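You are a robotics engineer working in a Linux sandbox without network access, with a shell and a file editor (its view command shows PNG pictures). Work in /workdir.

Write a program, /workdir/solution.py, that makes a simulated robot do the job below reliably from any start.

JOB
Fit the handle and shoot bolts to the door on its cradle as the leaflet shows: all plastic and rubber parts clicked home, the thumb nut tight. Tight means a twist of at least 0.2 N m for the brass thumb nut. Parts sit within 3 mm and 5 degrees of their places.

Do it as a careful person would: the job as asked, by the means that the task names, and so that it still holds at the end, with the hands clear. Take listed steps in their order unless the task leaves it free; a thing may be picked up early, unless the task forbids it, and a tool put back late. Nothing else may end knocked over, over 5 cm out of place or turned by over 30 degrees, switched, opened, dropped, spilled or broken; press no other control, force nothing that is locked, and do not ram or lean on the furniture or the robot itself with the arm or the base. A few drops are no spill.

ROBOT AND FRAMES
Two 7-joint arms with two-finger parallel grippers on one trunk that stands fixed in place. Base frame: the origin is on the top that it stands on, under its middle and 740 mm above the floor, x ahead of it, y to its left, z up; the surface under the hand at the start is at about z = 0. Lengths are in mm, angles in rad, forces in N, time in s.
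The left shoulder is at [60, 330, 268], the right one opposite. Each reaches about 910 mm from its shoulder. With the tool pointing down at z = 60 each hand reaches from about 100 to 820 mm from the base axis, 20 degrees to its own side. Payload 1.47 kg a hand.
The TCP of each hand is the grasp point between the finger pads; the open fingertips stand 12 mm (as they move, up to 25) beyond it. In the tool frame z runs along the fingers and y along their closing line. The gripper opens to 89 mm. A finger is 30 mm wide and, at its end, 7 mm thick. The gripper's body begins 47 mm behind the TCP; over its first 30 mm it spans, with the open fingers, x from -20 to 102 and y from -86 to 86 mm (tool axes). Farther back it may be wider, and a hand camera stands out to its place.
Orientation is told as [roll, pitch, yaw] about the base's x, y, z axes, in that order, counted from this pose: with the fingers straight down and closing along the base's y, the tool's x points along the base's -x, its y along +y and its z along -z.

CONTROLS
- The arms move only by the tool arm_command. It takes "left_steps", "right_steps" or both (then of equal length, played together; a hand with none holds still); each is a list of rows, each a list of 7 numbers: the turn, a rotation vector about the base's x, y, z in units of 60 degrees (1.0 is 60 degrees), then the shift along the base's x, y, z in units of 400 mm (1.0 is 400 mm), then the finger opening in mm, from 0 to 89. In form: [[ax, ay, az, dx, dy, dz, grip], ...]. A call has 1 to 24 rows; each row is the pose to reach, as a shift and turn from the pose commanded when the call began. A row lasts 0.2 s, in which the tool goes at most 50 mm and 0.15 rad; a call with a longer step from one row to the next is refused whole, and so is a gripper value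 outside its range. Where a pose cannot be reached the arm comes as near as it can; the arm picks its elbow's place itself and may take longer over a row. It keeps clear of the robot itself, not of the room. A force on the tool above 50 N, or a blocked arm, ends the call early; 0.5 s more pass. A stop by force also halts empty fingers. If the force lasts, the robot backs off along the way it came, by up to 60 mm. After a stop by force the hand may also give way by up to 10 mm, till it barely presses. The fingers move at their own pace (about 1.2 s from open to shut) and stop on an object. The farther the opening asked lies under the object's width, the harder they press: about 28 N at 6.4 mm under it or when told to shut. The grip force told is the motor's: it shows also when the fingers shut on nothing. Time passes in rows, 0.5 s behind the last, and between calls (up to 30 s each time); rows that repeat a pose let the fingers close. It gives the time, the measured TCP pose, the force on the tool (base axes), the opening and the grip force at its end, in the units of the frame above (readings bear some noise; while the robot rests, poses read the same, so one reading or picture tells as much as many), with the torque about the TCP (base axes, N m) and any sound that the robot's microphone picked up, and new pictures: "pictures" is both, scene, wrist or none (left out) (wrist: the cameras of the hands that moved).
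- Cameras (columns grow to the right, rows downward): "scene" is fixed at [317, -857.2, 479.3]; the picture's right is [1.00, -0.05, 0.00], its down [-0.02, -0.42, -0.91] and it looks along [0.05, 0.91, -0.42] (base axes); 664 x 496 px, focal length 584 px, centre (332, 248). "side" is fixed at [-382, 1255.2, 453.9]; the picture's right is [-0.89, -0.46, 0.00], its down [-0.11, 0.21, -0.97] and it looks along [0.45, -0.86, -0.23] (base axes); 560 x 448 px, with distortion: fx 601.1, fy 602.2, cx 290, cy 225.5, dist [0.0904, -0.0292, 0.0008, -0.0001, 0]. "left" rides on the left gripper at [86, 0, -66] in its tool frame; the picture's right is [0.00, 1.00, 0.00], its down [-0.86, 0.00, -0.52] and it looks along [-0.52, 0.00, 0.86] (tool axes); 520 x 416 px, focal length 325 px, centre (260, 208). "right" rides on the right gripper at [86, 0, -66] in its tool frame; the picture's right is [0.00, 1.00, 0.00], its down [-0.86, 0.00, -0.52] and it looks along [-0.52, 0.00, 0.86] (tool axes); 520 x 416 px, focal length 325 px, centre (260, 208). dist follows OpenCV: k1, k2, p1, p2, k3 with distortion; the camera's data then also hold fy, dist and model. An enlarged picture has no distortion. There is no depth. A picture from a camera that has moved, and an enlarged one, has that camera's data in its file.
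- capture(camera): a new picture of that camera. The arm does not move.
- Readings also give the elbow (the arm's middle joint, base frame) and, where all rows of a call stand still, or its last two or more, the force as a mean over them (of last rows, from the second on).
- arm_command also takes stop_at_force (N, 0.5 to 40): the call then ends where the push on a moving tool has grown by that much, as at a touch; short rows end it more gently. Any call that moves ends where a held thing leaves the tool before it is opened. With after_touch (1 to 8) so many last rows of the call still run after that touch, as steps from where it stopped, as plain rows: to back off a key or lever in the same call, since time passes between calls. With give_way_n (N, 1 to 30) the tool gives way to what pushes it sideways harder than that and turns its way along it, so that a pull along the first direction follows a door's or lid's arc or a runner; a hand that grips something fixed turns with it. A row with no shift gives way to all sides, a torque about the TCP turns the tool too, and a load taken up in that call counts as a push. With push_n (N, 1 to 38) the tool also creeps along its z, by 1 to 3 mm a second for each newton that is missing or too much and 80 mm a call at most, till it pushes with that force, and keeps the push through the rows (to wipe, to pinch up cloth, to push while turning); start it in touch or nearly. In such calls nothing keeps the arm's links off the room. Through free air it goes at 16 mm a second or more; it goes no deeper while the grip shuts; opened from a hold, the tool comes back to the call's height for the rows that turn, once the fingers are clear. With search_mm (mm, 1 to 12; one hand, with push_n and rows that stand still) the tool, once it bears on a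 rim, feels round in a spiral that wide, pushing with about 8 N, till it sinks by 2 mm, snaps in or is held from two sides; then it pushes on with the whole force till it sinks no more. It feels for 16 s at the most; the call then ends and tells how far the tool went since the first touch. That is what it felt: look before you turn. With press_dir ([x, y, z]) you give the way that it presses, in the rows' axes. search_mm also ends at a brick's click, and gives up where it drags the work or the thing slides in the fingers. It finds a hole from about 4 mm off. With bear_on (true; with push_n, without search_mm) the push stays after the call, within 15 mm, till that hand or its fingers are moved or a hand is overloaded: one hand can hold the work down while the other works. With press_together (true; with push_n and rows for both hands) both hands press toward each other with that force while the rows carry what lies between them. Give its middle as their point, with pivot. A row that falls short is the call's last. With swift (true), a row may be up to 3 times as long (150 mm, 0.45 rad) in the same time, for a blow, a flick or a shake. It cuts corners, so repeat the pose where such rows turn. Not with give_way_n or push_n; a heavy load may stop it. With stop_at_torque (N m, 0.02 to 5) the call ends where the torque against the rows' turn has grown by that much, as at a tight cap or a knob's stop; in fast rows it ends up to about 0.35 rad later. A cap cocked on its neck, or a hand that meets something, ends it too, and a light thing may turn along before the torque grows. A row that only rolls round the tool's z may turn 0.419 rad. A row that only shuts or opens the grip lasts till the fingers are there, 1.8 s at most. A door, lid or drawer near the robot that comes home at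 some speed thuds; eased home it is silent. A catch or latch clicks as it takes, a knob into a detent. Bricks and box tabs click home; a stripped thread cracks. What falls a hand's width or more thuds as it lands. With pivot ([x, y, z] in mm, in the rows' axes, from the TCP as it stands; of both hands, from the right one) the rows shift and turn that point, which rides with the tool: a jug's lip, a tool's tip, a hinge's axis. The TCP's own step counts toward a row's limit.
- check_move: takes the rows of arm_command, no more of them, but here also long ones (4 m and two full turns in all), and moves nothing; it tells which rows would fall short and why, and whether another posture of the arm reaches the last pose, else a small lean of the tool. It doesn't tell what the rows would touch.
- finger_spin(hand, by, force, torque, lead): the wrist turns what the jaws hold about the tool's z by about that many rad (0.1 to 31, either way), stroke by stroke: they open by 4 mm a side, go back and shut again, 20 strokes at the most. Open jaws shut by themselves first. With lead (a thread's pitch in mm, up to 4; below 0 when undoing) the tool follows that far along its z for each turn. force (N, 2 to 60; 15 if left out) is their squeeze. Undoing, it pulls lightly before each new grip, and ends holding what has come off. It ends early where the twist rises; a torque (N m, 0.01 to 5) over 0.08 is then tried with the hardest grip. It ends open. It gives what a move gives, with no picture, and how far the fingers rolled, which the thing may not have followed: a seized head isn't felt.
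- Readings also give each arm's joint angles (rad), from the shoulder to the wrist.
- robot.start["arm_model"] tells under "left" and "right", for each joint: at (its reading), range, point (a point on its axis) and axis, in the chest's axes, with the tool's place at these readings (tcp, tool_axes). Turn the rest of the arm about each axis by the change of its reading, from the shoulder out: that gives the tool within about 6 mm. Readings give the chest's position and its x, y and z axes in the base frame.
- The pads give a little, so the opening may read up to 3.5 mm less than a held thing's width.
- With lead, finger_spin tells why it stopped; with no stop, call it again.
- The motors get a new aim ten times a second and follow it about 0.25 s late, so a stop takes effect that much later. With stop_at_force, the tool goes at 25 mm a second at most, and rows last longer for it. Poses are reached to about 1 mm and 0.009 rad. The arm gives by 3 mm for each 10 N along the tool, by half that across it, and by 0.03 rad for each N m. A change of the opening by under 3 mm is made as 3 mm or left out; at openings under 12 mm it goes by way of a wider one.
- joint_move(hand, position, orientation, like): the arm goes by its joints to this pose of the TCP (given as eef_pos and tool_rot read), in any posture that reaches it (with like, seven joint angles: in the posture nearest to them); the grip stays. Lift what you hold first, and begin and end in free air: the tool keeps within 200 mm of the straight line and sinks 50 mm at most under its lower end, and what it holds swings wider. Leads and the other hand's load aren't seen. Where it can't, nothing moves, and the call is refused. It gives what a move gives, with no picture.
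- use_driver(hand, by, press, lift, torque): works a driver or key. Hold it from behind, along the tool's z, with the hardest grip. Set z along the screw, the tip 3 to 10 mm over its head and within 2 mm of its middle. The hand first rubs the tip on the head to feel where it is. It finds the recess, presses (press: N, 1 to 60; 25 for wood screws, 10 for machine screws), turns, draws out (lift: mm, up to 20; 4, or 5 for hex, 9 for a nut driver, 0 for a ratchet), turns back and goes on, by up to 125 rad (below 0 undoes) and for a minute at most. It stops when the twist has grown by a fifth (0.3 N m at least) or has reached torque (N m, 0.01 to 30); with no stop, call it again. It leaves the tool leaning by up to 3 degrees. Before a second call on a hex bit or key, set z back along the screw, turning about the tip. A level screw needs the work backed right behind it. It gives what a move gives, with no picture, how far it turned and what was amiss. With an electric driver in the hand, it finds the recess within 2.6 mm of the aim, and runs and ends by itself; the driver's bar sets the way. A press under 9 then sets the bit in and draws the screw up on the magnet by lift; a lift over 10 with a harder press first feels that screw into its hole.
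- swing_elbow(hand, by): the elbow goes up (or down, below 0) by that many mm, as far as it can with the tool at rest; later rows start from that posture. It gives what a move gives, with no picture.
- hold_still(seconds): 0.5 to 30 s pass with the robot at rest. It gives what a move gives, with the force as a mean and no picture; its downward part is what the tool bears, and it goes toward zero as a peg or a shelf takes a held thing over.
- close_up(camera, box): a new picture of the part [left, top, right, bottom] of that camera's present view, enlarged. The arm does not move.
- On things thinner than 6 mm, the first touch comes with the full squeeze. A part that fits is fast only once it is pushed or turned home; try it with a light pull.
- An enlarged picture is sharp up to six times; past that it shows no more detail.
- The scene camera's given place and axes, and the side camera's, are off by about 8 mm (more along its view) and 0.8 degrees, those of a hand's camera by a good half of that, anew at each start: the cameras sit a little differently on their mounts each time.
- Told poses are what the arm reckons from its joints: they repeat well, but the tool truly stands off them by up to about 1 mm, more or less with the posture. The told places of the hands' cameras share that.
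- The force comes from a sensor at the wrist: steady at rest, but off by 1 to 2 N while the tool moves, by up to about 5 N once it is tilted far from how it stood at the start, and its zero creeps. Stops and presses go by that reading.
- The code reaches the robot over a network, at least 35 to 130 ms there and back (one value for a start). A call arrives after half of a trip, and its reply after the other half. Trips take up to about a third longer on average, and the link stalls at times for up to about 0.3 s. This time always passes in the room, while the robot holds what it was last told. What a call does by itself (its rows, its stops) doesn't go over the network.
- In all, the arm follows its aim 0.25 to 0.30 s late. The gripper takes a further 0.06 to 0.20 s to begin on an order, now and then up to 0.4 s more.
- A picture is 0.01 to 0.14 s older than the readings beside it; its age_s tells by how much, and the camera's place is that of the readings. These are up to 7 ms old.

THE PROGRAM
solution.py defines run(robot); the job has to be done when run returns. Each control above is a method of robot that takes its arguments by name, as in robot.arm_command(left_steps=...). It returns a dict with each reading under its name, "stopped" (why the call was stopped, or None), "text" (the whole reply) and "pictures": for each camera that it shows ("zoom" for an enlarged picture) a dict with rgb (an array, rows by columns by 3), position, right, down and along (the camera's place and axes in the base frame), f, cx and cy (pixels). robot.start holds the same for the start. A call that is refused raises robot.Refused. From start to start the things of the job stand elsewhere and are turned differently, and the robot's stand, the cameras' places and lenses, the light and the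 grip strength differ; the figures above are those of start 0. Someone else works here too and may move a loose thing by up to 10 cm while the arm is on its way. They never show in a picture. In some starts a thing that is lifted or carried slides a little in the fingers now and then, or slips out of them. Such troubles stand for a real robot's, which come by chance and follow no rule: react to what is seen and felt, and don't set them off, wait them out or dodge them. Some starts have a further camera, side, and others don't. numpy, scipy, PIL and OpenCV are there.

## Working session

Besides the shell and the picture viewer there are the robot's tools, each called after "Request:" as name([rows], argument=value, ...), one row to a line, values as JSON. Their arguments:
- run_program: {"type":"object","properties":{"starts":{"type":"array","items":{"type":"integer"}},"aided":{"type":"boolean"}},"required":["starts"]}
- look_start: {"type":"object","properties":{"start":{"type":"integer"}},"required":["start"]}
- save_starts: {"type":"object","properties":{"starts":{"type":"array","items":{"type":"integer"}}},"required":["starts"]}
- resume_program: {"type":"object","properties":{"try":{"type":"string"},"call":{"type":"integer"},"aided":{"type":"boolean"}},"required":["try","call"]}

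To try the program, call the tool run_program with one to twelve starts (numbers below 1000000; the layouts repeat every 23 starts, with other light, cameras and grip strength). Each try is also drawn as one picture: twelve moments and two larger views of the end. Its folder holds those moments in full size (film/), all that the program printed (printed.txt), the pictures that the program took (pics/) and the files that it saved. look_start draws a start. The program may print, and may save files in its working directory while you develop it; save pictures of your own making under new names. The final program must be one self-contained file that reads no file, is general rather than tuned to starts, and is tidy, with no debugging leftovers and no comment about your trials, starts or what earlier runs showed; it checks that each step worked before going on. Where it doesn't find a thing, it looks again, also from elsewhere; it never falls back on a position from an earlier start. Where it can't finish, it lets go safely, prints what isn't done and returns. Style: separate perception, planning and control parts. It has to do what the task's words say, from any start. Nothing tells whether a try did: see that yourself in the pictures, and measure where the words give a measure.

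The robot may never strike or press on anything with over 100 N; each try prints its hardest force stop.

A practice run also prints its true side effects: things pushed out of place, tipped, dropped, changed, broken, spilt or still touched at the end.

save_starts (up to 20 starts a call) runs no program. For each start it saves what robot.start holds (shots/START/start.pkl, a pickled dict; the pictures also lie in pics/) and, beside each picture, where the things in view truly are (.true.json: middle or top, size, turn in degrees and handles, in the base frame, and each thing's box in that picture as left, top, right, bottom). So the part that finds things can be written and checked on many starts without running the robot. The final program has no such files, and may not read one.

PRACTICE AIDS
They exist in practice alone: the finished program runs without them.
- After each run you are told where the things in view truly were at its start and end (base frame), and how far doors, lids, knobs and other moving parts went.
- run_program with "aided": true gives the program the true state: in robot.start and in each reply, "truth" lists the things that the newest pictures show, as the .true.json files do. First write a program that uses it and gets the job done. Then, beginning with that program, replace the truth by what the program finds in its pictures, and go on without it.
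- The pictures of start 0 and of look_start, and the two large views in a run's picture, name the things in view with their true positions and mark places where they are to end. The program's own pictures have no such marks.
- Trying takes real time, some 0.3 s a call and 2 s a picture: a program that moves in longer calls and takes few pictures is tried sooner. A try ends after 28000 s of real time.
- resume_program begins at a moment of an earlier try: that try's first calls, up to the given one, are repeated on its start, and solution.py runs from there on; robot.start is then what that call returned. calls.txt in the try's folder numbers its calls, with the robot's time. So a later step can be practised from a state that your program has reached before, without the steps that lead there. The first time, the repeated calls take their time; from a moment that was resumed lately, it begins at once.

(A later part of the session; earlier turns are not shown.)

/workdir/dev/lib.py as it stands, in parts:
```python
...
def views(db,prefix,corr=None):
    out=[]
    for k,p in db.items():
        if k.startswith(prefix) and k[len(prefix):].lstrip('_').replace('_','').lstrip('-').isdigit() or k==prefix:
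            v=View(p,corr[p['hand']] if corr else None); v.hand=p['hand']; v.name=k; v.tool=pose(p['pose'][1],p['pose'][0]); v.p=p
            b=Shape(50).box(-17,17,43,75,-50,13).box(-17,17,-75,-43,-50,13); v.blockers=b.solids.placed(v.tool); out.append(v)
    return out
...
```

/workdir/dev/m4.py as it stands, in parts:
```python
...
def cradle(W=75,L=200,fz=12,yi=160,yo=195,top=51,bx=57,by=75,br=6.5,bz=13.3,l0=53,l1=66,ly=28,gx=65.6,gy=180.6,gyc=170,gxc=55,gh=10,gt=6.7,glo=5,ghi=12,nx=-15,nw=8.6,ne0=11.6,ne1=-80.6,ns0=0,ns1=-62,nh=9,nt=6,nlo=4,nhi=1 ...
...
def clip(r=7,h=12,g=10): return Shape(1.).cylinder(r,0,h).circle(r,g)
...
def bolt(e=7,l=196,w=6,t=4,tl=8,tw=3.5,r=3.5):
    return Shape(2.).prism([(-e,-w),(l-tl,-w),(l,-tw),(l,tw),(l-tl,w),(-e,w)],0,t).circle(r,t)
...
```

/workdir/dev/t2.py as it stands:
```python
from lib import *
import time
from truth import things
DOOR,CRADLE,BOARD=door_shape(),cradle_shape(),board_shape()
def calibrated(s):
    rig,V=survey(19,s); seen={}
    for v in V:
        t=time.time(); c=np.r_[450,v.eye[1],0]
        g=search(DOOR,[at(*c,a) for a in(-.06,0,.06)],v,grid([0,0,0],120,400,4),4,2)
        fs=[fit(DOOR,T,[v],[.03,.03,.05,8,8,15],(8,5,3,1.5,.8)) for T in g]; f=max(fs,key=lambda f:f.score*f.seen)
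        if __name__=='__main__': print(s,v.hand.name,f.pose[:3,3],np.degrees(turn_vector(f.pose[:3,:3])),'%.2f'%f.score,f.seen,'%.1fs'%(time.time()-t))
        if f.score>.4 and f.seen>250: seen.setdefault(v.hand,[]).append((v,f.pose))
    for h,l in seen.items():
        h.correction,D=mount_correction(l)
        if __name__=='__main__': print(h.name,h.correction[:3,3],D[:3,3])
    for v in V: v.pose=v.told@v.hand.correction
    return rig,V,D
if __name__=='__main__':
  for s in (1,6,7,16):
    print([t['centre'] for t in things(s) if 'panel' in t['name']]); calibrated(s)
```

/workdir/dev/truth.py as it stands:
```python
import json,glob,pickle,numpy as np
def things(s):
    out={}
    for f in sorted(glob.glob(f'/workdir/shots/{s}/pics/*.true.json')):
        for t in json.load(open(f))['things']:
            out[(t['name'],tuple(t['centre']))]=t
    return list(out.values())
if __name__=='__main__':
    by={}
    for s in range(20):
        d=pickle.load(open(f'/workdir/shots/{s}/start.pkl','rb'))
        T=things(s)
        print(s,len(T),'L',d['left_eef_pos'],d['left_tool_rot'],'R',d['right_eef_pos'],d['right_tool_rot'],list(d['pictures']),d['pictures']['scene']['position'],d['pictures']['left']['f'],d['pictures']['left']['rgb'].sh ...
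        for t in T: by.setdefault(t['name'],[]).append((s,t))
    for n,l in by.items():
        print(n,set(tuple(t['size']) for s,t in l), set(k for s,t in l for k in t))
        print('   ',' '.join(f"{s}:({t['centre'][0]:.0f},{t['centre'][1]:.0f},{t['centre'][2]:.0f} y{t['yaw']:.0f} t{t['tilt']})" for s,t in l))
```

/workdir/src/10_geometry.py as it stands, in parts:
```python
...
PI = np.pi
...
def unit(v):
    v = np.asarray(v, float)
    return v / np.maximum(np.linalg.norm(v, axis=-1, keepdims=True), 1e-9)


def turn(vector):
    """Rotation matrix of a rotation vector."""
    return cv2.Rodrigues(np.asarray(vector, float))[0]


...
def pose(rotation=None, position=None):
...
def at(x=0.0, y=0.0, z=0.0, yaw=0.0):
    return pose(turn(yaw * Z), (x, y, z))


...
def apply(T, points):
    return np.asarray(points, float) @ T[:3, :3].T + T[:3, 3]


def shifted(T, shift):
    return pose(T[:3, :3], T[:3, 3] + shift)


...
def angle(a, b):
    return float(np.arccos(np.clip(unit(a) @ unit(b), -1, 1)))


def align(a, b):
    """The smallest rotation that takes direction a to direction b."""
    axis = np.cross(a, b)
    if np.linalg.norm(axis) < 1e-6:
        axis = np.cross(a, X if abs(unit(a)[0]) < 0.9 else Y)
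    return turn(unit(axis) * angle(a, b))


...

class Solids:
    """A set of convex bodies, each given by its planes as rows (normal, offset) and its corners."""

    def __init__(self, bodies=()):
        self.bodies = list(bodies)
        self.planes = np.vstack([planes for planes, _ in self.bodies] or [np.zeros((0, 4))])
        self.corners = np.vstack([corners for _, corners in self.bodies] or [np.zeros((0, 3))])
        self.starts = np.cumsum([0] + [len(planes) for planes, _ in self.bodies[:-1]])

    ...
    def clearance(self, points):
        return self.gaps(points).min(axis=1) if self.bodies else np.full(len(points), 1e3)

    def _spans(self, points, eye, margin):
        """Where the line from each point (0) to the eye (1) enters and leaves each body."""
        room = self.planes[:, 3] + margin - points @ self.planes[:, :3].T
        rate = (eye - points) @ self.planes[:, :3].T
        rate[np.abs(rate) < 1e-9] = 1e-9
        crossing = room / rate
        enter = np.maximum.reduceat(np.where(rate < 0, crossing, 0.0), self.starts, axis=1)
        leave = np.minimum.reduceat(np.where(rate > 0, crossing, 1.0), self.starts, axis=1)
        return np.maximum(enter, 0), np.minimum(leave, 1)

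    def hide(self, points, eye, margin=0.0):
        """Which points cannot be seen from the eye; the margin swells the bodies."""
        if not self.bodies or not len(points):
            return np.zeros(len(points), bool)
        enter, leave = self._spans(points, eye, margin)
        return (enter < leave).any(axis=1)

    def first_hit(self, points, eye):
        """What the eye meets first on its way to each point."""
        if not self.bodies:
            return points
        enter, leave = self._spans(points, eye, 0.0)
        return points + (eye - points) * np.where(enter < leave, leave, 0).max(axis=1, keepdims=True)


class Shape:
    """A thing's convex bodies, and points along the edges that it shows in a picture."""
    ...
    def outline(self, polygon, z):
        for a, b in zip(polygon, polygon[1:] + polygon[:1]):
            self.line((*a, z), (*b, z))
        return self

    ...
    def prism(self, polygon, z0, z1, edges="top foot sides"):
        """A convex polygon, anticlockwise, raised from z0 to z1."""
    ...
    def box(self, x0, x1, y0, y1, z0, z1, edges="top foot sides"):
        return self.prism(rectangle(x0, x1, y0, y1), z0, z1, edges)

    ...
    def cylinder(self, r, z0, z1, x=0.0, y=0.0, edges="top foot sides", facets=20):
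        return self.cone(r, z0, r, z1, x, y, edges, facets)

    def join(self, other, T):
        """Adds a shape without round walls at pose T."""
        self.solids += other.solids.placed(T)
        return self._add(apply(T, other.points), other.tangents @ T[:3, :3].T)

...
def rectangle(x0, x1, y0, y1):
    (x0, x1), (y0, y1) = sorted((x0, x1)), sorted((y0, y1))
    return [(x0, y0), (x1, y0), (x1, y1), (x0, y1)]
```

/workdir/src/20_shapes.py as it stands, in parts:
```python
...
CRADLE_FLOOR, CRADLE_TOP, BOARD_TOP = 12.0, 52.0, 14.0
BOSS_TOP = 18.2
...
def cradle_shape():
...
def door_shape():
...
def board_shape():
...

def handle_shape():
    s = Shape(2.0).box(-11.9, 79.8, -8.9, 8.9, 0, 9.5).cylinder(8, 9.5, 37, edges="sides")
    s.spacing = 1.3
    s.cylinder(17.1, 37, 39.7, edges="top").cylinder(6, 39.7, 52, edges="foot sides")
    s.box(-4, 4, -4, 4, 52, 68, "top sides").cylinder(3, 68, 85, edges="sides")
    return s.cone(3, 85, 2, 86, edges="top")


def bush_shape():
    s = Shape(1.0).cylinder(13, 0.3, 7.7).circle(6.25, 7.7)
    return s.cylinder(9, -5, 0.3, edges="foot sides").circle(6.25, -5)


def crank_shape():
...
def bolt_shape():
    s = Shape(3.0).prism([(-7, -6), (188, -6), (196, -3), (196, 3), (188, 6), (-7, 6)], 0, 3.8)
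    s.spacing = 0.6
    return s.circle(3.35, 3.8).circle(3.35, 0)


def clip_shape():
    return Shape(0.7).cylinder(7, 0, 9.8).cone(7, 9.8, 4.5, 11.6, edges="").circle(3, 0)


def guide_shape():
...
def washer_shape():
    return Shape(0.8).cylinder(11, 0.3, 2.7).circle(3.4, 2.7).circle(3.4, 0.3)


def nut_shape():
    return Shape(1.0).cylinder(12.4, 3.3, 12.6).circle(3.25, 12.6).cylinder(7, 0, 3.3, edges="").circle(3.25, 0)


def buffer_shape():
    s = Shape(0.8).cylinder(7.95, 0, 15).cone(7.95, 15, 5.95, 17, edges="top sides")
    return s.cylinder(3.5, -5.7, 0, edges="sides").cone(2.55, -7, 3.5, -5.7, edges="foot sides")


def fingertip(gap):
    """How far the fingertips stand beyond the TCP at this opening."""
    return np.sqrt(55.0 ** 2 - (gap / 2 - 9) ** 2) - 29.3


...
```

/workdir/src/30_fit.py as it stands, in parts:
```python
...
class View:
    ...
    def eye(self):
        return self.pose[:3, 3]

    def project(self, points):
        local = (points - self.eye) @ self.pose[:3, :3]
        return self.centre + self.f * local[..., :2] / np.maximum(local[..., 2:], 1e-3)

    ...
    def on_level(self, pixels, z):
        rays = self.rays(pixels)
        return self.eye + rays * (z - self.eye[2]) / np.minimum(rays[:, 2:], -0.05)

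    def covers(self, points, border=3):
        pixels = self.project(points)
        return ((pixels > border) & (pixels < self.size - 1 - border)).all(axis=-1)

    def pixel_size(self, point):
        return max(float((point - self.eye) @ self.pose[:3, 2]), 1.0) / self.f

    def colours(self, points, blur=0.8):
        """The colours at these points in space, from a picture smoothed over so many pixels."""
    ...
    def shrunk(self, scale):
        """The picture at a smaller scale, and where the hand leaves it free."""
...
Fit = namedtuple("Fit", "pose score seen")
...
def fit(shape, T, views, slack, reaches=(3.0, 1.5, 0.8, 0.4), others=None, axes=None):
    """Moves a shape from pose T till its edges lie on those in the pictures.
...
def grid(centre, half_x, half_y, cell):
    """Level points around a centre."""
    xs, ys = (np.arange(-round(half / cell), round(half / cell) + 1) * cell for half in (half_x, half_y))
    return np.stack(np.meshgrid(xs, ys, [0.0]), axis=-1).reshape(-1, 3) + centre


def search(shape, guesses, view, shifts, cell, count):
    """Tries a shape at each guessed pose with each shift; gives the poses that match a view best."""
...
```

```bash
cd /workdir && python3 - <<'E'
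s=open('src/20_shapes.py').read()
s=s.replace('''def handle_shape():''','''def rack_shape():
    s = Shape(4.0).box(-105, 105, -44.2, 44.2, 0, 7, "top")
    for x in (-60, 60):
        s.box(x - 4, x + 4, -42.3, 42.3, 7, 17, "top")
    return s


def leaflet_shape():
    face = Shape(6.0).outline(rectangle(0, 297, -210, 210), 0)
    stand = Shape().prism([(0, 0), (200, 0), (148.5, 257.2)], -210, 210, "")
    return Shape().join(face, pose(turn(-PI / 3 * Y))).join(stand, pose(np.c_[X, Z, -Y]))


def other_kit_shape():
    """The board of the next work place, with the room that the things on and behind it take."""
    return Shape(4.0).box(-108, 108, -116, 116, 0, 30, "top")


def other_kit_room():
    s = other_kit_shape().box(-95, 95, -100, 0, 0, 64).box(-100, 100, 0, 116, 0, 108)
    return s.box(-115, 125, 116, 700, 0, 80).solids


def robot_room():
    """The arms' columns, the trunk and the wall behind the bench."""
    s = Shape().cylinder(62, 0, 500, -5, 0).box(790, 900, -1200, 1200, 0, 900)
    for y in (-330, 330):
        s.cylinder(66, 0, 16, 60, y).cylinder(50, 16, 300, 60, y).box(-60, 60, y - 30, y + 30, 0, 70)
    return s.solids


def handle_shape():''')
s=s.replace('''def fingertip(gap):''','''Pinch = namedtuple("Pinch", "middle axis width half_length half_height")
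Pinch.__doc__ = "Two opposite faces that the fingers can close on."
Colour = namedtuple("Colour", "contrast low high")
Colour.__doc__ = "How a part stands out from its ground, and its range, in redness, yellowness and lightness."

RED = Colour((1.3, 0, 0), (0.42, -0.3, -2), (2, 0.7, 2))
BLUE = Colour((-1, -1, 0), (-2, -2, -2), (-0.08, -0.22, 2))
BRASS = Colour((-1.8, 1.8, 0), (-0.15, 0.36, -2), (0.42, 2, 2))
BLACK = Colour((-0.5, -0.5, -1), (-0.2, -0.25, -3), (0.22, 0.22, -0.1))
PALE = Colour((-1.3, -1.3, 0.9), (-0.15, -0.2, -0.45), (0.17, 0.2, 3))
DARK = Colour((0, 0, 0), (-0.3, -0.35, -3), (0.1, 0.1, 1))


class Kind:
    """A sort of part. folds tells how often it repeats about its z (0 if it is round).

    rests lists how it can lie: the direction that then points down, in degrees from its -z and round its z.
    """

    def __init__(self, name, count, shape, colour, folds, rests, pinches, reversible=False):
        self.name, self.count, self.shape, self.colour = name, count, shape, colour
        self.folds, self.pinches = folds, pinches
        corners = shape.solids.corners
        self.middle = (corners.min(axis=0) + corners.max(axis=0)) / 2
        self.radius = float(np.linalg.norm(corners - self.middle, axis=1).max())
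        self.rests = [self.lying(*np.radians(rest)) for rest in rests]
        self.twins = [at(yaw=2 * PI * k / (folds or 24)) for k in range(folds or 24)]
        self.faces = [np.eye(4)] + reversible * [pose(turn(PI * X), 2 * self.middle[2] * Z)]

    def lying(self, tilt, azimuth):
        """The pose of the part on a level ground, with its middle over the origin."""
        down = (np.sin(tilt) * np.cos(azimuth), np.sin(tilt) * np.sin(azimuth), -np.cos(tilt))
        R = align(down, -Z)
        return pose(R, -np.r_[(R @ self.middle)[:2], (self.shape.solids.corners @ R[2]).min()])

    def spun(self, T, step):
        """A pose, turned about the vertical through the origin in every way that looks different."""
        folds = self.folds if abs(T[2, 2]) > 0.999 else 1
        return [at(yaw=a) @ T for a in np.arange(0, 2 * PI / folds - 1e-6, step)] if folds else [T]

    def twin(self, T, like):
        """Of the poses that come to the same as T, the one turned most like another."""
        twins = [T @ face @ twin for face in self.faces for twin in self.twins]
        T = max(twins, key=lambda twin: (twin[:3, :3] * like[:3, :3]).sum())
        return T if self.folds else pose(align(like[:3, 2], T[:3, 2]) @ like[:3, :3], T[:3, 3])

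    def misfit(self, T, seat):
        """How far any point of the part is from its place."""
        corners = self.shape.solids.corners
        return float(np.linalg.norm(apply(self.twin(T, seat), corners) - apply(seat, corners), axis=1).max())


HANDLE = Kind("handle", 1, handle_shape(), PALE, 1, [(0, 0), (78, 90), (78, -90), (82, 180), (135, 0)],
              [Pinch((0, 0, 60), X, 8, 4, 8), Pinch((0, 0, 60), Y, 8, 4, 8),
               Pinch((0, 0, 23), X, 16, 0, 12), Pinch((0, 0, 23), Y, 16, 0, 12)])
BUSH = Kind("bush", 1, bush_shape(), PALE, 0, [(0, 0), (53, 90), (90, 90), (180, 90)],
            [Pinch((0, 0, 4), X, 26, 0, 3.7)])
CRANK = Kind("crank", 1, crank_shape(), BRASS, 2, [(0, 0), (108, 90), (110, 0), (180, 0)],
             [Pinch((0, 0, 10), Y, 18, 9, 6), Pinch((0, 0, 2), Y, 26, 10, 2), Pinch((0, 0, 2), X, 54, 7, 2)])
BOLT = Kind("shoot bolt", 2, bolt_shape(), DARK, 1, [(0, 0)], [Pinch((62, 0, 1.9), Y, 12, 30, 1.9)], True)
CLIP = Kind("clip", 2, clip_shape(), RED, 0, [(0, 0), (90, 90), (180, 90)], [Pinch((0, 0, 5), X, 14, 0, 4.8)])
GUIDE = Kind("bolt guide", 4, guide_shape(), BLUE, 2, [(90, 90), (0, 0), (180, 0), (90, 0), (50, 90)],
             [Pinch((0, 0, 8.6), Y, 13.8, 18, 4.2), Pinch((0, 0, 6.4), X, 38, 6.8, 6.4)])
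WASHER = Kind("washer", 1, washer_shape(), PALE, 0, [(0, 0)], [Pinch((0, 0, 1.5), X, 22, 0, 1.2)], True)
NUT = Kind("thumb nut", 1, nut_shape(), BRASS, 0, [(0, 0), (90, 90), (180, 90)],
           [Pinch((0, 0, 8), X, 24.8, 0, 4.6)])
BUFFER = Kind("buffer", 2, buffer_shape(), BLACK, 0, [(90, 90), (0, 0), (50, 90), (135, 90), (180, 90)],
              [Pinch((0, 0, 7.5), X, 16, 0, 7.5)])
SMALL_KINDS = [BUSH, CRANK, CLIP, GUIDE, WASHER, NUT, BUFFER]
DOOR, CRADLE, BOARD = door_shape(), cradle_shape(), board_shape()
RACK, LEAFLET, OTHER_KIT = rack_shape(), leaflet_shape(), other_kit_shape()


def fingertip(gap):''')
s=s.replace('''    """The board of the next work place, with the room that the things on and behind it take."""
''','''    """The kit board of the next work place."""
''').replace('''def other_kit_room():
''','''def other_kit_room():
    """That board, with the room that the things on and behind it take."""
''')
open('src/20_shapes.py','w').write(s)
E
cat > src/35_bench.py <<'E'
FLAT = (0.001, 0.001, 0.05, 6, 6, 0.5)
FREE = (0.3, 0.3, 0.3, 4, 4, 4)


def tones(colours):
    """Redness, yellowness and lightness, on scales that don't depend on the exposure."""
    red, green, blue = np.moveaxis(np.log(colours + 5.0), -1, 0)
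    return np.stack([red - green, green - blue, np.log(colours.mean(axis=-1) + 5)], axis=-1)


def has_colour(kind, T, view, others=None):
    """Whether a view shows the part's colour where the part should be."""
    inside = np.vstack([(corners + corners.mean(axis=0)) / 2 for _, corners in kind.shape.solids.bodies])
    inside = apply(T, inside)
    shown = view.covers(inside) & ~view.blockers.hide(inside, view.eye)
    if others is not None:
        shown &= ~others.hide(inside, view.eye, -1.0)
    if shown.sum() < 4:
        return True
    ring = np.exp(1j * np.linspace(0, 2 * PI, 40)) * (min(kind.radius, 30) + 6)
    ground = apply(T, kind.middle) + np.c_[ring.real, ring.imag, np.zeros(len(ring))]
    tone = np.median(tones(view.colours(inside[shown])), axis=0)
    tone[2] -= np.median(tones(view.colours(ground))[:, 2])
    return bool(np.all((tone > kind.colour.low) & (tone < kind.colour.high)))


def blobs(kind, view, count):
    """Pixels where something of a part's size and colour stands out from its ground, the clearest first."""
    cell = kind.radius / 6
    small, free = view.shrunk(min(view.pixel_size(view.on_level(view.size / 2, 10)[0]) / cell, 1.0))
    ground = cv2.medianBlur(np.clip(small, 0, 255).astype(np.uint8), 25)
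    tone = tones(cv2.GaussianBlur(small, (0, 0), 1.6))
    tone[..., 2] -= tones(ground)[..., 2]
    fits = np.all((tone > np.subtract(kind.colour.low, 0.08)) & (tone < np.add(kind.colour.high, 0.08)), axis=2)
    tone[..., :2] -= tones(ground)[..., :2]
    response = np.maximum(tone @ kind.colour.contrast, 0).astype(np.float32) * fits
    response = (cv2.GaussianBlur(response, (0, 0), 2.0) - cv2.GaussianBlur(response, (0, 0), 6.0)) * free
    rows, columns = np.nonzero((response > 0.07) & (response == cv2.dilate(response, np.ones((9, 9)))))
    order = np.argsort(-response[rows, columns])[:count]
    return (np.c_[columns, rows][order] + 0.5) * view.size / small.shape[1::-1] - 0.5


def best_fit(shape, poses, views, slack, reaches, others=None):
    fits = [fit(shape, T, views, slack, reaches, others) for T in poses]
    return max(fits, key=lambda f: f.score * f.seen / (f.seen + 25), default=Fit(np.eye(4), 0.0, 0))


def find_flat(shape, views, centre, half_x, half_y, yaws, others=None, cell=3.0):
    """Looks in a region of the bench for a thing that stands flat."""
    poses = []
    for view in views:
        shifts = grid((0, 0, 0), half_x, half_y, cell)
        shifts = shifts[view.covers(shifts + centre, -100)]
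        if len(shifts):
            poses += search(shape, [at(*centre, yaw) for yaw in yaws], view, shifts, cell, 2)
    return best_fit(shape, poses, views, FLAT, (2 * cell, cell, 1.5, 0.8), others)


def guesses_at(kind, rests, view, pixel, ground):
    """Poses of a part whose middle shows at a pixel, for each way to lie on the ground."""
    step = min(0.26, 5 / kind.radius)
    placed = [(T, view.on_level(pixel, ground + apply(T, kind.middle)[2])[0]) for T in rests]
    return [shifted(spun, (x, y, ground)) for T, (x, y, _) in placed for spun in kind.spun(T, step)]


def pose_from_two(kind, point, views, others, any_way):
    """The pose of a part near a point, from two views of it. It lies in a usual way, or in any way."""
    rests = kind.rests
    if any_way:
        tilts = np.radians(np.arange(0, 181, 20) if kind is not BOLT else (6, 12, 20))
        rests = [kind.lying(tilt, azimuth) for tilt in tilts for azimuth in (
            np.arange(0, 2 * PI / kind.folds, 0.4 / max(np.sin(tilt), 0.25)) if kind.folds else [PI / 2])]
    cell = max(kind.radius / 30, 0.6)
    lateral = grid((0, 0, 0), 12 * cell, 12 * cell, cell)
    poses = []
    for first, second in (views, views[::-1]):
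        guesses = [shifted(T, point - apply(T, kind.middle))
                   for rest in rests for T in kind.spun(rest, min(0.2, 6 / kind.radius))]
        ray = unit(point - first.eye)
        along = (np.arange(-25, 26)[:, None, None] * cell * ray + grid((0, 0, 0), cell, cell, cell)).reshape(-1, 3)
        for T in search(kind.shape, guesses, first, lateral, cell, 6):
            poses += search(kind.shape, [T], second, along, cell, 1)
    return best_fit(kind.shape, poses, views, FREE, (4 * cell, 2.5 * cell, 1.5 * cell, 0.5), others)


class Thing:
    """A shape at a pose. A part has a kind, and is loose till it is fitted."""

    def __init__(self, shape, T, kind=None, score=1.0, room=None):
        self.shape, self.pose, self.kind, self.score = shape, T, kind, score
        self.room = room or shape.solids
        self.loose = kind is not None

    @property
    def middle(self):
        return apply(self.pose, self.kind.middle if self.kind else (0, 0, 0))


class Bench:
    """What is known of the things on the bench."""

    def __init__(self):
        self.things = []
        self.door = self.cradle = self.board = None
        self.foreign = robot_room()

    def add(self, *arguments, **options):
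        self.things.append(Thing(*arguments, **options))
        return self.things[-1]

    def solids(self, without=(), loose=True):
        things = [t for t in self.things if t not in without and (loose or not t.loose)]
        return Solids(body for t in things for body in t.room.placed(t.pose).bodies) + self.foreign

    def loose(self, kind):
        return sorted((t for t in self.things if t.kind is kind and t.loose), key=lambda t: -t.score)

    def wanted(self, kind):
        return kind.count - sum(t.kind is kind and not t.loose for t in self.things)

    def in_work_place(self, points):
        """Which points lie on this job's stretch of the bench, clear of the things that aren't part of it."""
        offsets = points[:, 1] - self.cradle.pose[1, 3]
        return (offsets > -610) & (offsets < 520) & (points[:, 0] > -40) & (self.foreign.clearance(points) > 4)

    def note(self, kind, found):
        """Takes a sighting of a part, unless something better is known to be there."""
        middle = apply(found.pose, kind.middle)
        rivals = [t for t in self.things if t.kind and (t.kind is kind or max(kind.radius, t.kind.radius) < 35)
                  and np.linalg.norm(t.middle - middle) < 0.6 * min(kind.radius + t.kind.radius, 50)]
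        if all(t.loose and t.score < found.score for t in rivals):
            self.things = [t for t in self.things if t not in rivals]
            self.add(kind.shape, found.pose, kind, found.score)

    def find_fixtures(self, views):
        """Finds the things that stand still around the cradle."""
        x, y, _ = self.cradle.pose[:3, 3]
        square, others = (-0.05, 0, 0.05), self.solids()
        for centre, half_y in (((570, y - 40, 0), 200), ((540, y + 800, 0), 250)):
            found = find_flat(LEAFLET, views, centre, 90, half_y, np.arange(-3, 4) * 0.04, cell=4.0)
            if found.score > 0.3:
                self.foreign += LEAFLET.solids.placed(found.pose)
            else:
                self.foreign += Solids(body for shift in (-half_y, half_y)
                                       for body in LEAFLET.solids.placed(at(530, centre[1] + shift)).bodies)
        found = find_flat(OTHER_KIT, views, (x + 30, y + 600, 0), 120, 170, square)
        if found.score > 0.35:
            self.foreign += other_kit_room().placed(found.pose)
        found = find_flat(BOARD, views, (x + 20, y - 320, 0), 100, 120, square, others)
        if found.score > 0.3:
            self.board = self.add(BOARD, found.pose)
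        found = find_flat(RACK, views, (330, y + 310, 0), 230, 120, np.arange(-12, 13) * 0.05, others)
        if found.score > 0.3:
            self.add(RACK, found.pose)

    def find_small(self, kind, view):
        fixed = self.solids(loose=False)
        raised, tried = fixed.placed(at(z=6)), 0
        for pixel in blobs(kind, view, 60):
            point = raised.first_hit(view.on_level(pixel, 6), view.eye)
            known = [t for t in self.things if t.kind and t.score > 0.5
                     and np.linalg.norm(view.project(t.middle) - pixel) * view.pixel_size(t.middle) < 11]
            if known or not self.in_work_place(point)[0] or tried >= kind.count + 3:
                continue
            tried, cell = tried + 1, max(view.pixel_size(point[0]), 0.9)
            near = fixed.near(point[0], 110)
            guesses = guesses_at(kind, kind.rests, view, pixel, near.level_under(point[0]))
            poses = search(kind.shape, guesses, view, grid((0, 0, 0), kind.radius / 2, kind.radius / 2, cell), cell, 3)
            found = best_fit(kind.shape, poses, [view], (0.03, 0.03, 0.2, 3, 3, 0.3), (2.5, 1.2), near)
            if found.score > 0.3 and found.seen > 25 and has_colour(kind, found.pose, view, near):
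                self.note(kind, found)

    def find_long(self, kind, view, levels, rests):
        """Searches a whole view for the handle or a bolt."""
        others, cell = self.solids(loose=False), 3.0
        corners = view.on_level(view.size * np.array([(0.5, 0.5), (0, 0), (1, 1)]), 0)
        half = min(np.linalg.norm(corners[1:] - corners[0], axis=1).max(), 450)
        for level in levels:
            centre = corners[0] + level * Z
            shifts = grid((0, 0, 0), half, half, cell)
            shifts = shifts[view.covers(shifts + centre, 10) & self.in_work_place(shifts + centre + 8 * Z)]
            shifts = shifts[np.abs(others.near(centre, half).level_under(shifts + centre + 60 * Z) - level) < 13]
            if not len(shifts):
                continue
            guesses = [shifted(T, centre) for rest in rests for T in kind.spun(rest, 2 * cell / kind.radius)]
            for T in search(kind.shape, guesses, view, shifts, cell, 2 * kind.count + 2):
                found = fit(kind.shape, T, [view], (0.02, 0.02, 0.1, 6, 6, 0.5), (5, 3, 1.5, 0.8), others)
                if found.score > 0.35 and found.seen > 70 and has_colour(kind, found.pose, view, others):
                    self.note(kind, found)

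    def scan(self, view, kinds, thorough=False):
        """Notes the loose parts of these kinds that a view shows."""
        for kind in kinds:
            if kind is BOLT:
                self.find_long(kind, view, (0, 17, CRADLE_TOP + BOSS_TOP), kind.rests)
            elif kind is HANDLE:
                self.find_long(kind, view, (0, CRADLE_FLOOR) if thorough else (0,), kind.rests[:5 if thorough else 1])
            else:
                self.find_small(kind, view)

    def find_racked_bolts(self, views):
        for rack in [t for t in self.things if t.shape is RACK]:
            for y in (-23, 23):
                poses = [rack.pose @ at(0, y, 17.1, yaw) @ at(-BOLT.middle[0]) for yaw in (0, PI)]
                found = best_fit(BOLT.shape, poses, views, FLAT, (5, 3, 1.5, 0.8))
                if found.score > 0.35:
                    self.note(BOLT, found)


E
python3 - <<'E'
s=open('/workdir/src/10_geometry.py').read()
s=s.replace('''    def _spans(''','''    def level_under(self, points):
        """The height of the first thing under each point, or of the bench."""
        heights = np.zeros(np.shape(points)[:-1])
        for planes, corners in self.bodies:
            top = body_top(planes, points[..., 0], points[..., 1])
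            heights = np.maximum(heights, np.where(top <= points[..., 2], top, 0))
        return heights

    def _spans(''')
s=s.replace('''class Solids:''','''def body_top(planes, x, y, swell=0.0):
    """The height of a convex body over each place; 0 beside it."""
    rise = np.where(np.abs(planes[:, 2]) < 1e-6, 1e-6, planes[:, 2])
    offsets = planes[:, 3] + swell * np.hypot(planes[:, 0], planes[:, 1])
    bounds = (offsets - x[..., None] * planes[:, 0] - y[..., None] * planes[:, 1]) / rise
    top = bounds[..., rise > 0].min(axis=-1)
    return np.where(top >= bounds[..., rise < 0].max(axis=-1), top, 0.0)


class Solids:''')
open('/workdir/src/10_geometry.py','w').write(s)
E
cd dev && cat > t5.py <<'E'
from t2 import *
NAMES={'handle':'door handle','bush':'spindle bush','crank':'bolt crank','shoot bolt':'shoot bolt','clip':'push-on clip','bolt guide':'bolt guide','washer':'spindle washer','thumb nut':'brass thumb nut','buffer':'door buffer'}
def compare(b,s):
    T=[t for t in things(s%23) if 'panel' not in t['name']]
    for t in T:
        c=[(np.linalg.norm(p.middle[:2]-t['centre'][:2]),p) for p in b.things if p.kind and NAMES[p.kind.name]==t['name']]
        d,p=min(c,key=lambda c:c[0],default=(99,None))
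        if d>15: print('  MISSED',t['name'],t['centre'],t['tilt'])
        else: p.hit=1; print('  %s %.2f d%.0f t%.0f/%s;'%(p.kind.name,p.score,d,np.degrees(angle(p.pose[:3,2],Z)),t['tilt']),end='')
    print(); print('  FALSE',[(p.kind.name,round(p.score,2),p.middle.round().tolist()) for p in b.things if p.kind and not hasattr(p,'hit')])
if __name__=='__main__':
  for s in(1,6,7,16):
    rig,V,D=calibrated(s); b=Bench(); b.door=b.add(DOOR,D); t=time.time()
    f=find_flat(CRADLE,V,D[:3,3]+[-160,0,0],90,120,(-.05,0,.05),b.solids()); b.cradle=b.add(CRADLE,f.pose); print(s,'cradle',f.pose[:3,3],f.score)
    b.find_fixtures(V); print(' fix %.1fs'%(time.time()-t),[(x.pose[:2,3].round().tolist()) for x in b.things[2:]],[c.min(0).round().tolist()[:2] for _,c in b.foreign.bodies[8:-3]]); t=time.time()
    b.find_racked_bolts(V)
    for v in V: b.scan(v,SMALL_KINDS)
    print(' small %.1fs'%(time.time()-t)); t=time.time()
    for v in V:
        if not b.loose(HANDLE) or b.loose(HANDLE)[0].score<.55: b.scan(v,[HANDLE])
    print(' handle %.1fs'%(time.time()-t)); compare(b,s)
E
python3 t5.py
```

```text
1 cradle [ 275.3  -174.34    0.68] 0.6000539178585843
 fix 8.3s [[320.0, -489.0], [187.0, 108.0]] [[538.0, -428.0], [511.0, 437.0], [204.0, 259.0]]
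 small 9.8s
 handle 10.9s
  handle 0.57 d1 t0/0;  crank 0.70 d8 t1/0;  shoot bolt 0.70 d9 t0/0;  shoot bolt 0.65 d9 t0/0;  washer 0.85 d1 t0/0;  MISSED spindle bush [177.0, -627.0, 7.0] 0
  clip 0.92 d0 t0/0;  buffer 0.86 d1 t90/90;  clip 0.89 d1 t1/0;  buffer 0.78 d1 t90/90;  bolt guide 0.80 d1 t89/90;  bolt guide 0.77 d1 t91/90;  bolt guide 0.78 d0 t90/90;  bolt guide 0.65 d1 t90/90;  thumb nut 0.86 d1 t0/0;
  FALSE [('bush', 0.34, [315.0, 298.0, 75.0]), ('bush', 0.37, [109.0, 298.0, 29.0]), ('washer', 0.32, [308.0, 288.0, 65.0]), ('washer', 0.31, [380.0, 288.0, 65.0]), ('buffer', 0.43, [246.0, 300.0, 74.0]), ('buffer', 0.32, [488.0, 286.0, 10.0]), ('buffer', 0.46, [304.0, 242.0, 13.0]), ('bush', 0.56, [336.0, -351.0, 69.0]), ('bush', 0.57, [226.0, -350.0, 69.0]), ('bush', 0.77, [334.0, -157.0, 26.0]), ('bush', 0.78, [334.0, -193.0, 26.0]), ('bush', 0.43, [501.0, -335.0, 15.0]), ('bush', 0.58, [346.0, -15.0, 73.0]), ('buffer', 0.54, [350.0, -434.0, 26.0]), ('bush', 0.53, [444.0, -328.0, 11.0]), ('washer', 0.3, [457.0, -336.0, 1.0]), ('buffer', 0.53, [283.0, -761.0, 13.0]), ('buffer', 0.34, [177.0, -398.0, 13.0]), ('buffer', 0.48, [393.0, -344.0, 8.0]), ('buffer', 0.37, [548.0, -434.0, 13.0]), ('bush', 0.41, [377.0, 343.0, 75.0]), ('bush', 0.54, [340.0, 1.0, 65.0]), ('buffer', 0.35, [314.0, 332.0, 77.0]), ('buffer', 0.6, [450.0, 18.0, 10.0])]
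6 cradle [273.3   25.11   0.55] 0.4862475989890385
 fix 8.2s [[300.0, -286.0], [311.0, 294.0]] [[546.0, -181.0], [513.0, 635.0], [201.0, 456.0]]
 small 12.9s
 handle 4.5s
  handle 0.64 d7 t0/0;  crank 0.73 d2 t0/0;  shoot bolt 0.45 d2 t0/0;  shoot bolt 0.49 d2 t0/0;  washer 0.89 d2 t0/0;  MISSED spindle bush [176.0, 51.0, 7.0] 0
  clip 0.72 d2 t0/0;  buffer 0.78 d2 t90/90;  clip 0.82 d2 t0/0;  buffer 0.74 d3 t89/90;  bolt guide 0.74 d3 t92/90;  bolt guide 0.72 d2 t91/90;  bolt guide 0.57 d3 t179/180;  bolt guide 0.74 d2 t89/90;  thumb nut 0.78 d3 t1/0;
  FALSE [('bush', 0.58, [380.0, 549.0, 77.0]), ('crank', 0.4, [317.0, 225.0, 37.0]), ('thumb nut', 0.37, [261.0, 288.0, 20.0]), ('buffer', 0.39, [249.0, 488.0, 74.0]), ('buffer', 0.34, [318.0, 539.0, 77.0]), ('buffer', 0.41, [401.0, 303.0, 20.0]), ('buffer', 0.33, [384.0, 303.0, 20.0]), ('buffer', 0.4, [398.0, 261.0, 20.0]), ('bush', 0.44, [333.0, -157.0, 73.0]), ('clip', 0.64, [203.0, 190.0, 19.0]), ('clip', 0.43, [247.0, 256.0, 7.0]), ('bush', 0.45, [390.0, -140.0, 15.0]), ('clip', 0.63, [203.0, -164.0, 19.0]), ('clip', 0.43, [186.0, -364.0, 7.0]), ('clip', 0.55, [243.0, -361.0, 7.0]), ('clip', 0.5, [267.0, -362.0, 7.0]), ('clip', 0.5, [305.0, -362.0, 7.0]), ('clip', 0.5, [290.0, -362.0, 7.0]), ('buffer', 0.33, [116.0, -573.0, 8.0]), ('buffer', 0.43, [85.0, -573.0, 13.0]), ('buffer', 0.44, [581.0, -565.0, 13.0]), ('buffer', 0.42, [508.0, -564.0, 13.0]), ('bush', 0.49, [327.0, 16.0, 25.0]), ('bush', 0.62, [327.0, 44.0, 25.0]), ('washer', 0.32, [326.0, -162.0, 60.0]), ('washer', 0.37, [212.0, -163.0, 60.0]), ('thumb nut', 0.32, [317.0, 304.0, 20.0]), ('buffer', 0.37, [321.0, 245.0, 13.0])]
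7 cradle [272.07 123.79   0.63] 0.4470771888329853
 fix 7.6s [[318.0, -183.0], [338.0, 424.0]] [[534.0, -84.0], [515.0, 734.0], [205.0, 559.0]]
 small 11.0s
 handle 13.3s
  MISSED door handle [503.0, 552.0, 43.0] 0
  crank 0.60 d3 t0/0;  shoot bolt 0.66 d2 t0/0;  shoot bolt 0.66 d3 t0/0;  washer 0.85 d7 t1/0;  bush 0.79 d7 t0/0;  clip 0.88 d7 t1/0;  buffer 0.79 d7 t90/90;  clip 0.91 d8 t1/0;  buffer 0.66 d6 t179/180;  bolt guide 0.74 d8 t91/90;  bolt guide 0.75 d8 t88/90;  bolt guide 0.80 d8 t1/0;  bolt guide 0.77 d7 t88/90;  thumb nut 0.74 d7 t179/0;
  FALSE [('bush', 0.43, [382.0, 641.0, 74.0]), ('bush', 0.57, [345.0, 307.0, 73.0]), ('bush', 0.31, [262.0, 641.0, 74.0]), ('washer', 0.31, [251.0, 636.0, 64.0]), ('buffer', 0.31, [250.0, 589.0, 75.0]), ('buffer', 0.33, [316.0, 633.0, 76.0]), ('buffer', 0.34, [431.0, 425.0, 20.0]), ('buffer', 0.34, [416.0, 471.0, 20.0]), ('bush', 0.38, [493.0, 36.0, 15.0]), ('bush', 0.52, [218.0, -58.0, 65.0]), ('crank', 0.5, [225.0, 295.0, 21.0]), ('crank', 0.37, [319.0, 295.0, 21.0]), ('buffer', 0.54, [165.0, -449.0, 12.0]), ('buffer', 0.39, [499.0, -440.0, 13.0]), ('crank', 0.39, [230.0, -61.0, 21.0]), ('thumb nut', 0.39, [342.0, -77.0, 65.0]), ('buffer', 0.83, [623.0, -407.0, 12.0]), ('buffer', 0.32, [430.0, -386.0, 10.0]), ('bush', 0.51, [107.0, -476.0, 13.0]), ('buffer', 0.33, [91.0, -481.0, 8.0]), ('buffer', 0.36, [634.0, -464.0, 13.0]), ('buffer', 0.38, [49.0, -470.0, 8.0]), ('bush', 0.56, [333.0, -52.0, 69.0]), ('bush', 0.35, [380.0, 565.0, 76.0]), ('bush', 0.7, [331.0, 114.0, 25.0]), ('washer', 0.33, [334.0, 294.0, 62.0]), ('washer', 0.31, [220.0, 48.0, 19.0]), ('thumb nut', 0.42, [381.0, 607.0, 76.0]), ('buffer', 0.38, [505.0, 505.0, 10.0]), ('handle', 0.57, [331.0, 137.0, 43.0])]
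16 cradle [ 273.98 -375.42   -0.52] 0.5987288033696261
 fix 8.2s [[320.0, -690.0], [283.0, -94.0]] [[546.0, -583.0], [517.0, 237.0], [205.0, 61.0]]
 small 10.4s
 handle 14.6s
  handle 0.69 d1 t1/0;  crank 0.69 d1 t2/0;  shoot bolt 0.67 d2 t0/0;  shoot bolt 0.54 d2 t0/0;  washer 0.89 d0 t0/0;  bush 0.64 d2 t54/34;  clip 0.82 d1 t1/0;  MISSED door buffer [474.0, -762.0, 8.0] 90
  clip 0.87 d2 t1/0;  buffer 0.63 d2 t91/108;  bolt guide 0.74 d1 t89/90;  bolt guide 0.77 d1 t91/90;  bolt guide 0.78 d2 t91/90;  bolt guide 0.70 d2 t90/90;  thumb nut 0.70 d1 t1/0;
  FALSE [('buffer', 0.51, [631.0, 138.0, 8.0]), ('bush', 0.58, [345.0, -197.0, 72.0]), ('bush', 0.39, [383.0, 138.0, 75.0]), ('bush', 0.72, [333.0, -379.0, 24.0]), ('bush', 0.65, [333.0, -355.0, 24.0]), ('buffer', 0.41, [252.0, 77.0, 70.0]), ('buffer', 0.38, [314.0, 127.0, 74.0]), ('bush', 0.4, [335.0, -554.0, 71.0]), ('bush', 0.68, [326.0, 59.0, 39.0]), ('washer', 0.37, [330.0, -393.0, 13.0]), ('buffer', 0.42, [323.0, -595.0, 13.0]), ('buffer', 0.43, [271.0, -596.0, 10.0]), ('bush', 0.41, [219.0, -566.0, 74.0]), ('washer', 0.34, [338.0, -568.0, 61.0]), ('buffer', 0.43, [294.0, -956.0, 13.0]), ('buffer', 0.32, [243.0, -954.0, 13.0]), ('buffer', 0.36, [224.0, -956.0, 13.0]), ('bush', 0.6, [421.0, -59.0, 11.0]), ('bush', 0.54, [439.0, -55.0, 11.0]), ('crank', 0.71, [321.0, -194.0, 22.0]), ('washer', 0.67, [393.0, -199.0, 1.0]), ('buffer', 0.46, [248.0, 103.0, 75.0]), ('buffer', 0.4, [372.0, -77.0, 19.0]), ('buffer', 0.39, [313.0, -79.0, 19.0]), ('buffer', 0.56, [370.0, -128.0, 19.0]), ('handle', 0.54, [333.0, -379.0, 43.0])]
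```

```bash
cd /workdir && ls -la && wc -l src/*.py dev/*.py
```

```text
total 72
drwxr-xr-x  8 agent agent  4096 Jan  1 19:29 .
drwxr-xr-x 22 root  root   4096 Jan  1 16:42 ..
drwxr-xr-x  2 agent agent  4096 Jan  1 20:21 dev
drwxr-xr-x  2 agent agent  4096 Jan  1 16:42 pics
drwxr-xr-x 23 agent agent  4096 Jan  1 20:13 runs
drwxr-xr-x 22 agent agent  4096 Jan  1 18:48 shots
-rw-r--r--  1 agent agent 35809 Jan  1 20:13 solution.py
drwxr-xr-x  2 agent agent  4096 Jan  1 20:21 src
drwxr-xr-x  3 agent agent  4096 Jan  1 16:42 start0
   266 src/10_geometry.py
   272 src/20_shapes.py
   199 src/30_fit.py
   209 src/35_bench.py
    59 src/40_kinematics.py
   119 src/60_control.py
     8 dev/build.py
     6 dev/cat.py
     5 dev/dump.py
    17 dev/e1.py
    22 dev/e2.py
    38 dev/e3.py
   100 dev/lib.py
    10 dev/m1.py
    31 dev/m2.py
    17 dev/m3.py
    63 dev/m4.py
    44 dev/m5.py
    37 dev/p1.py
    28 dev/p2.py
     9 dev/p3.py
    39 dev/p4.py
    43 dev/p5.py
     9 dev/p6.py
    48 dev/phys.py
    36 dev/record.py
    10 dev/s1.py
    13 dev/sheet.py
    14 dev/t1.py
    20 dev/t2.py
    15 dev/t3.py
    29 dev/t4.py
    21 dev/t5.py
    17 dev/truth.py
    69 dev/xlib.py
  1942 total
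```

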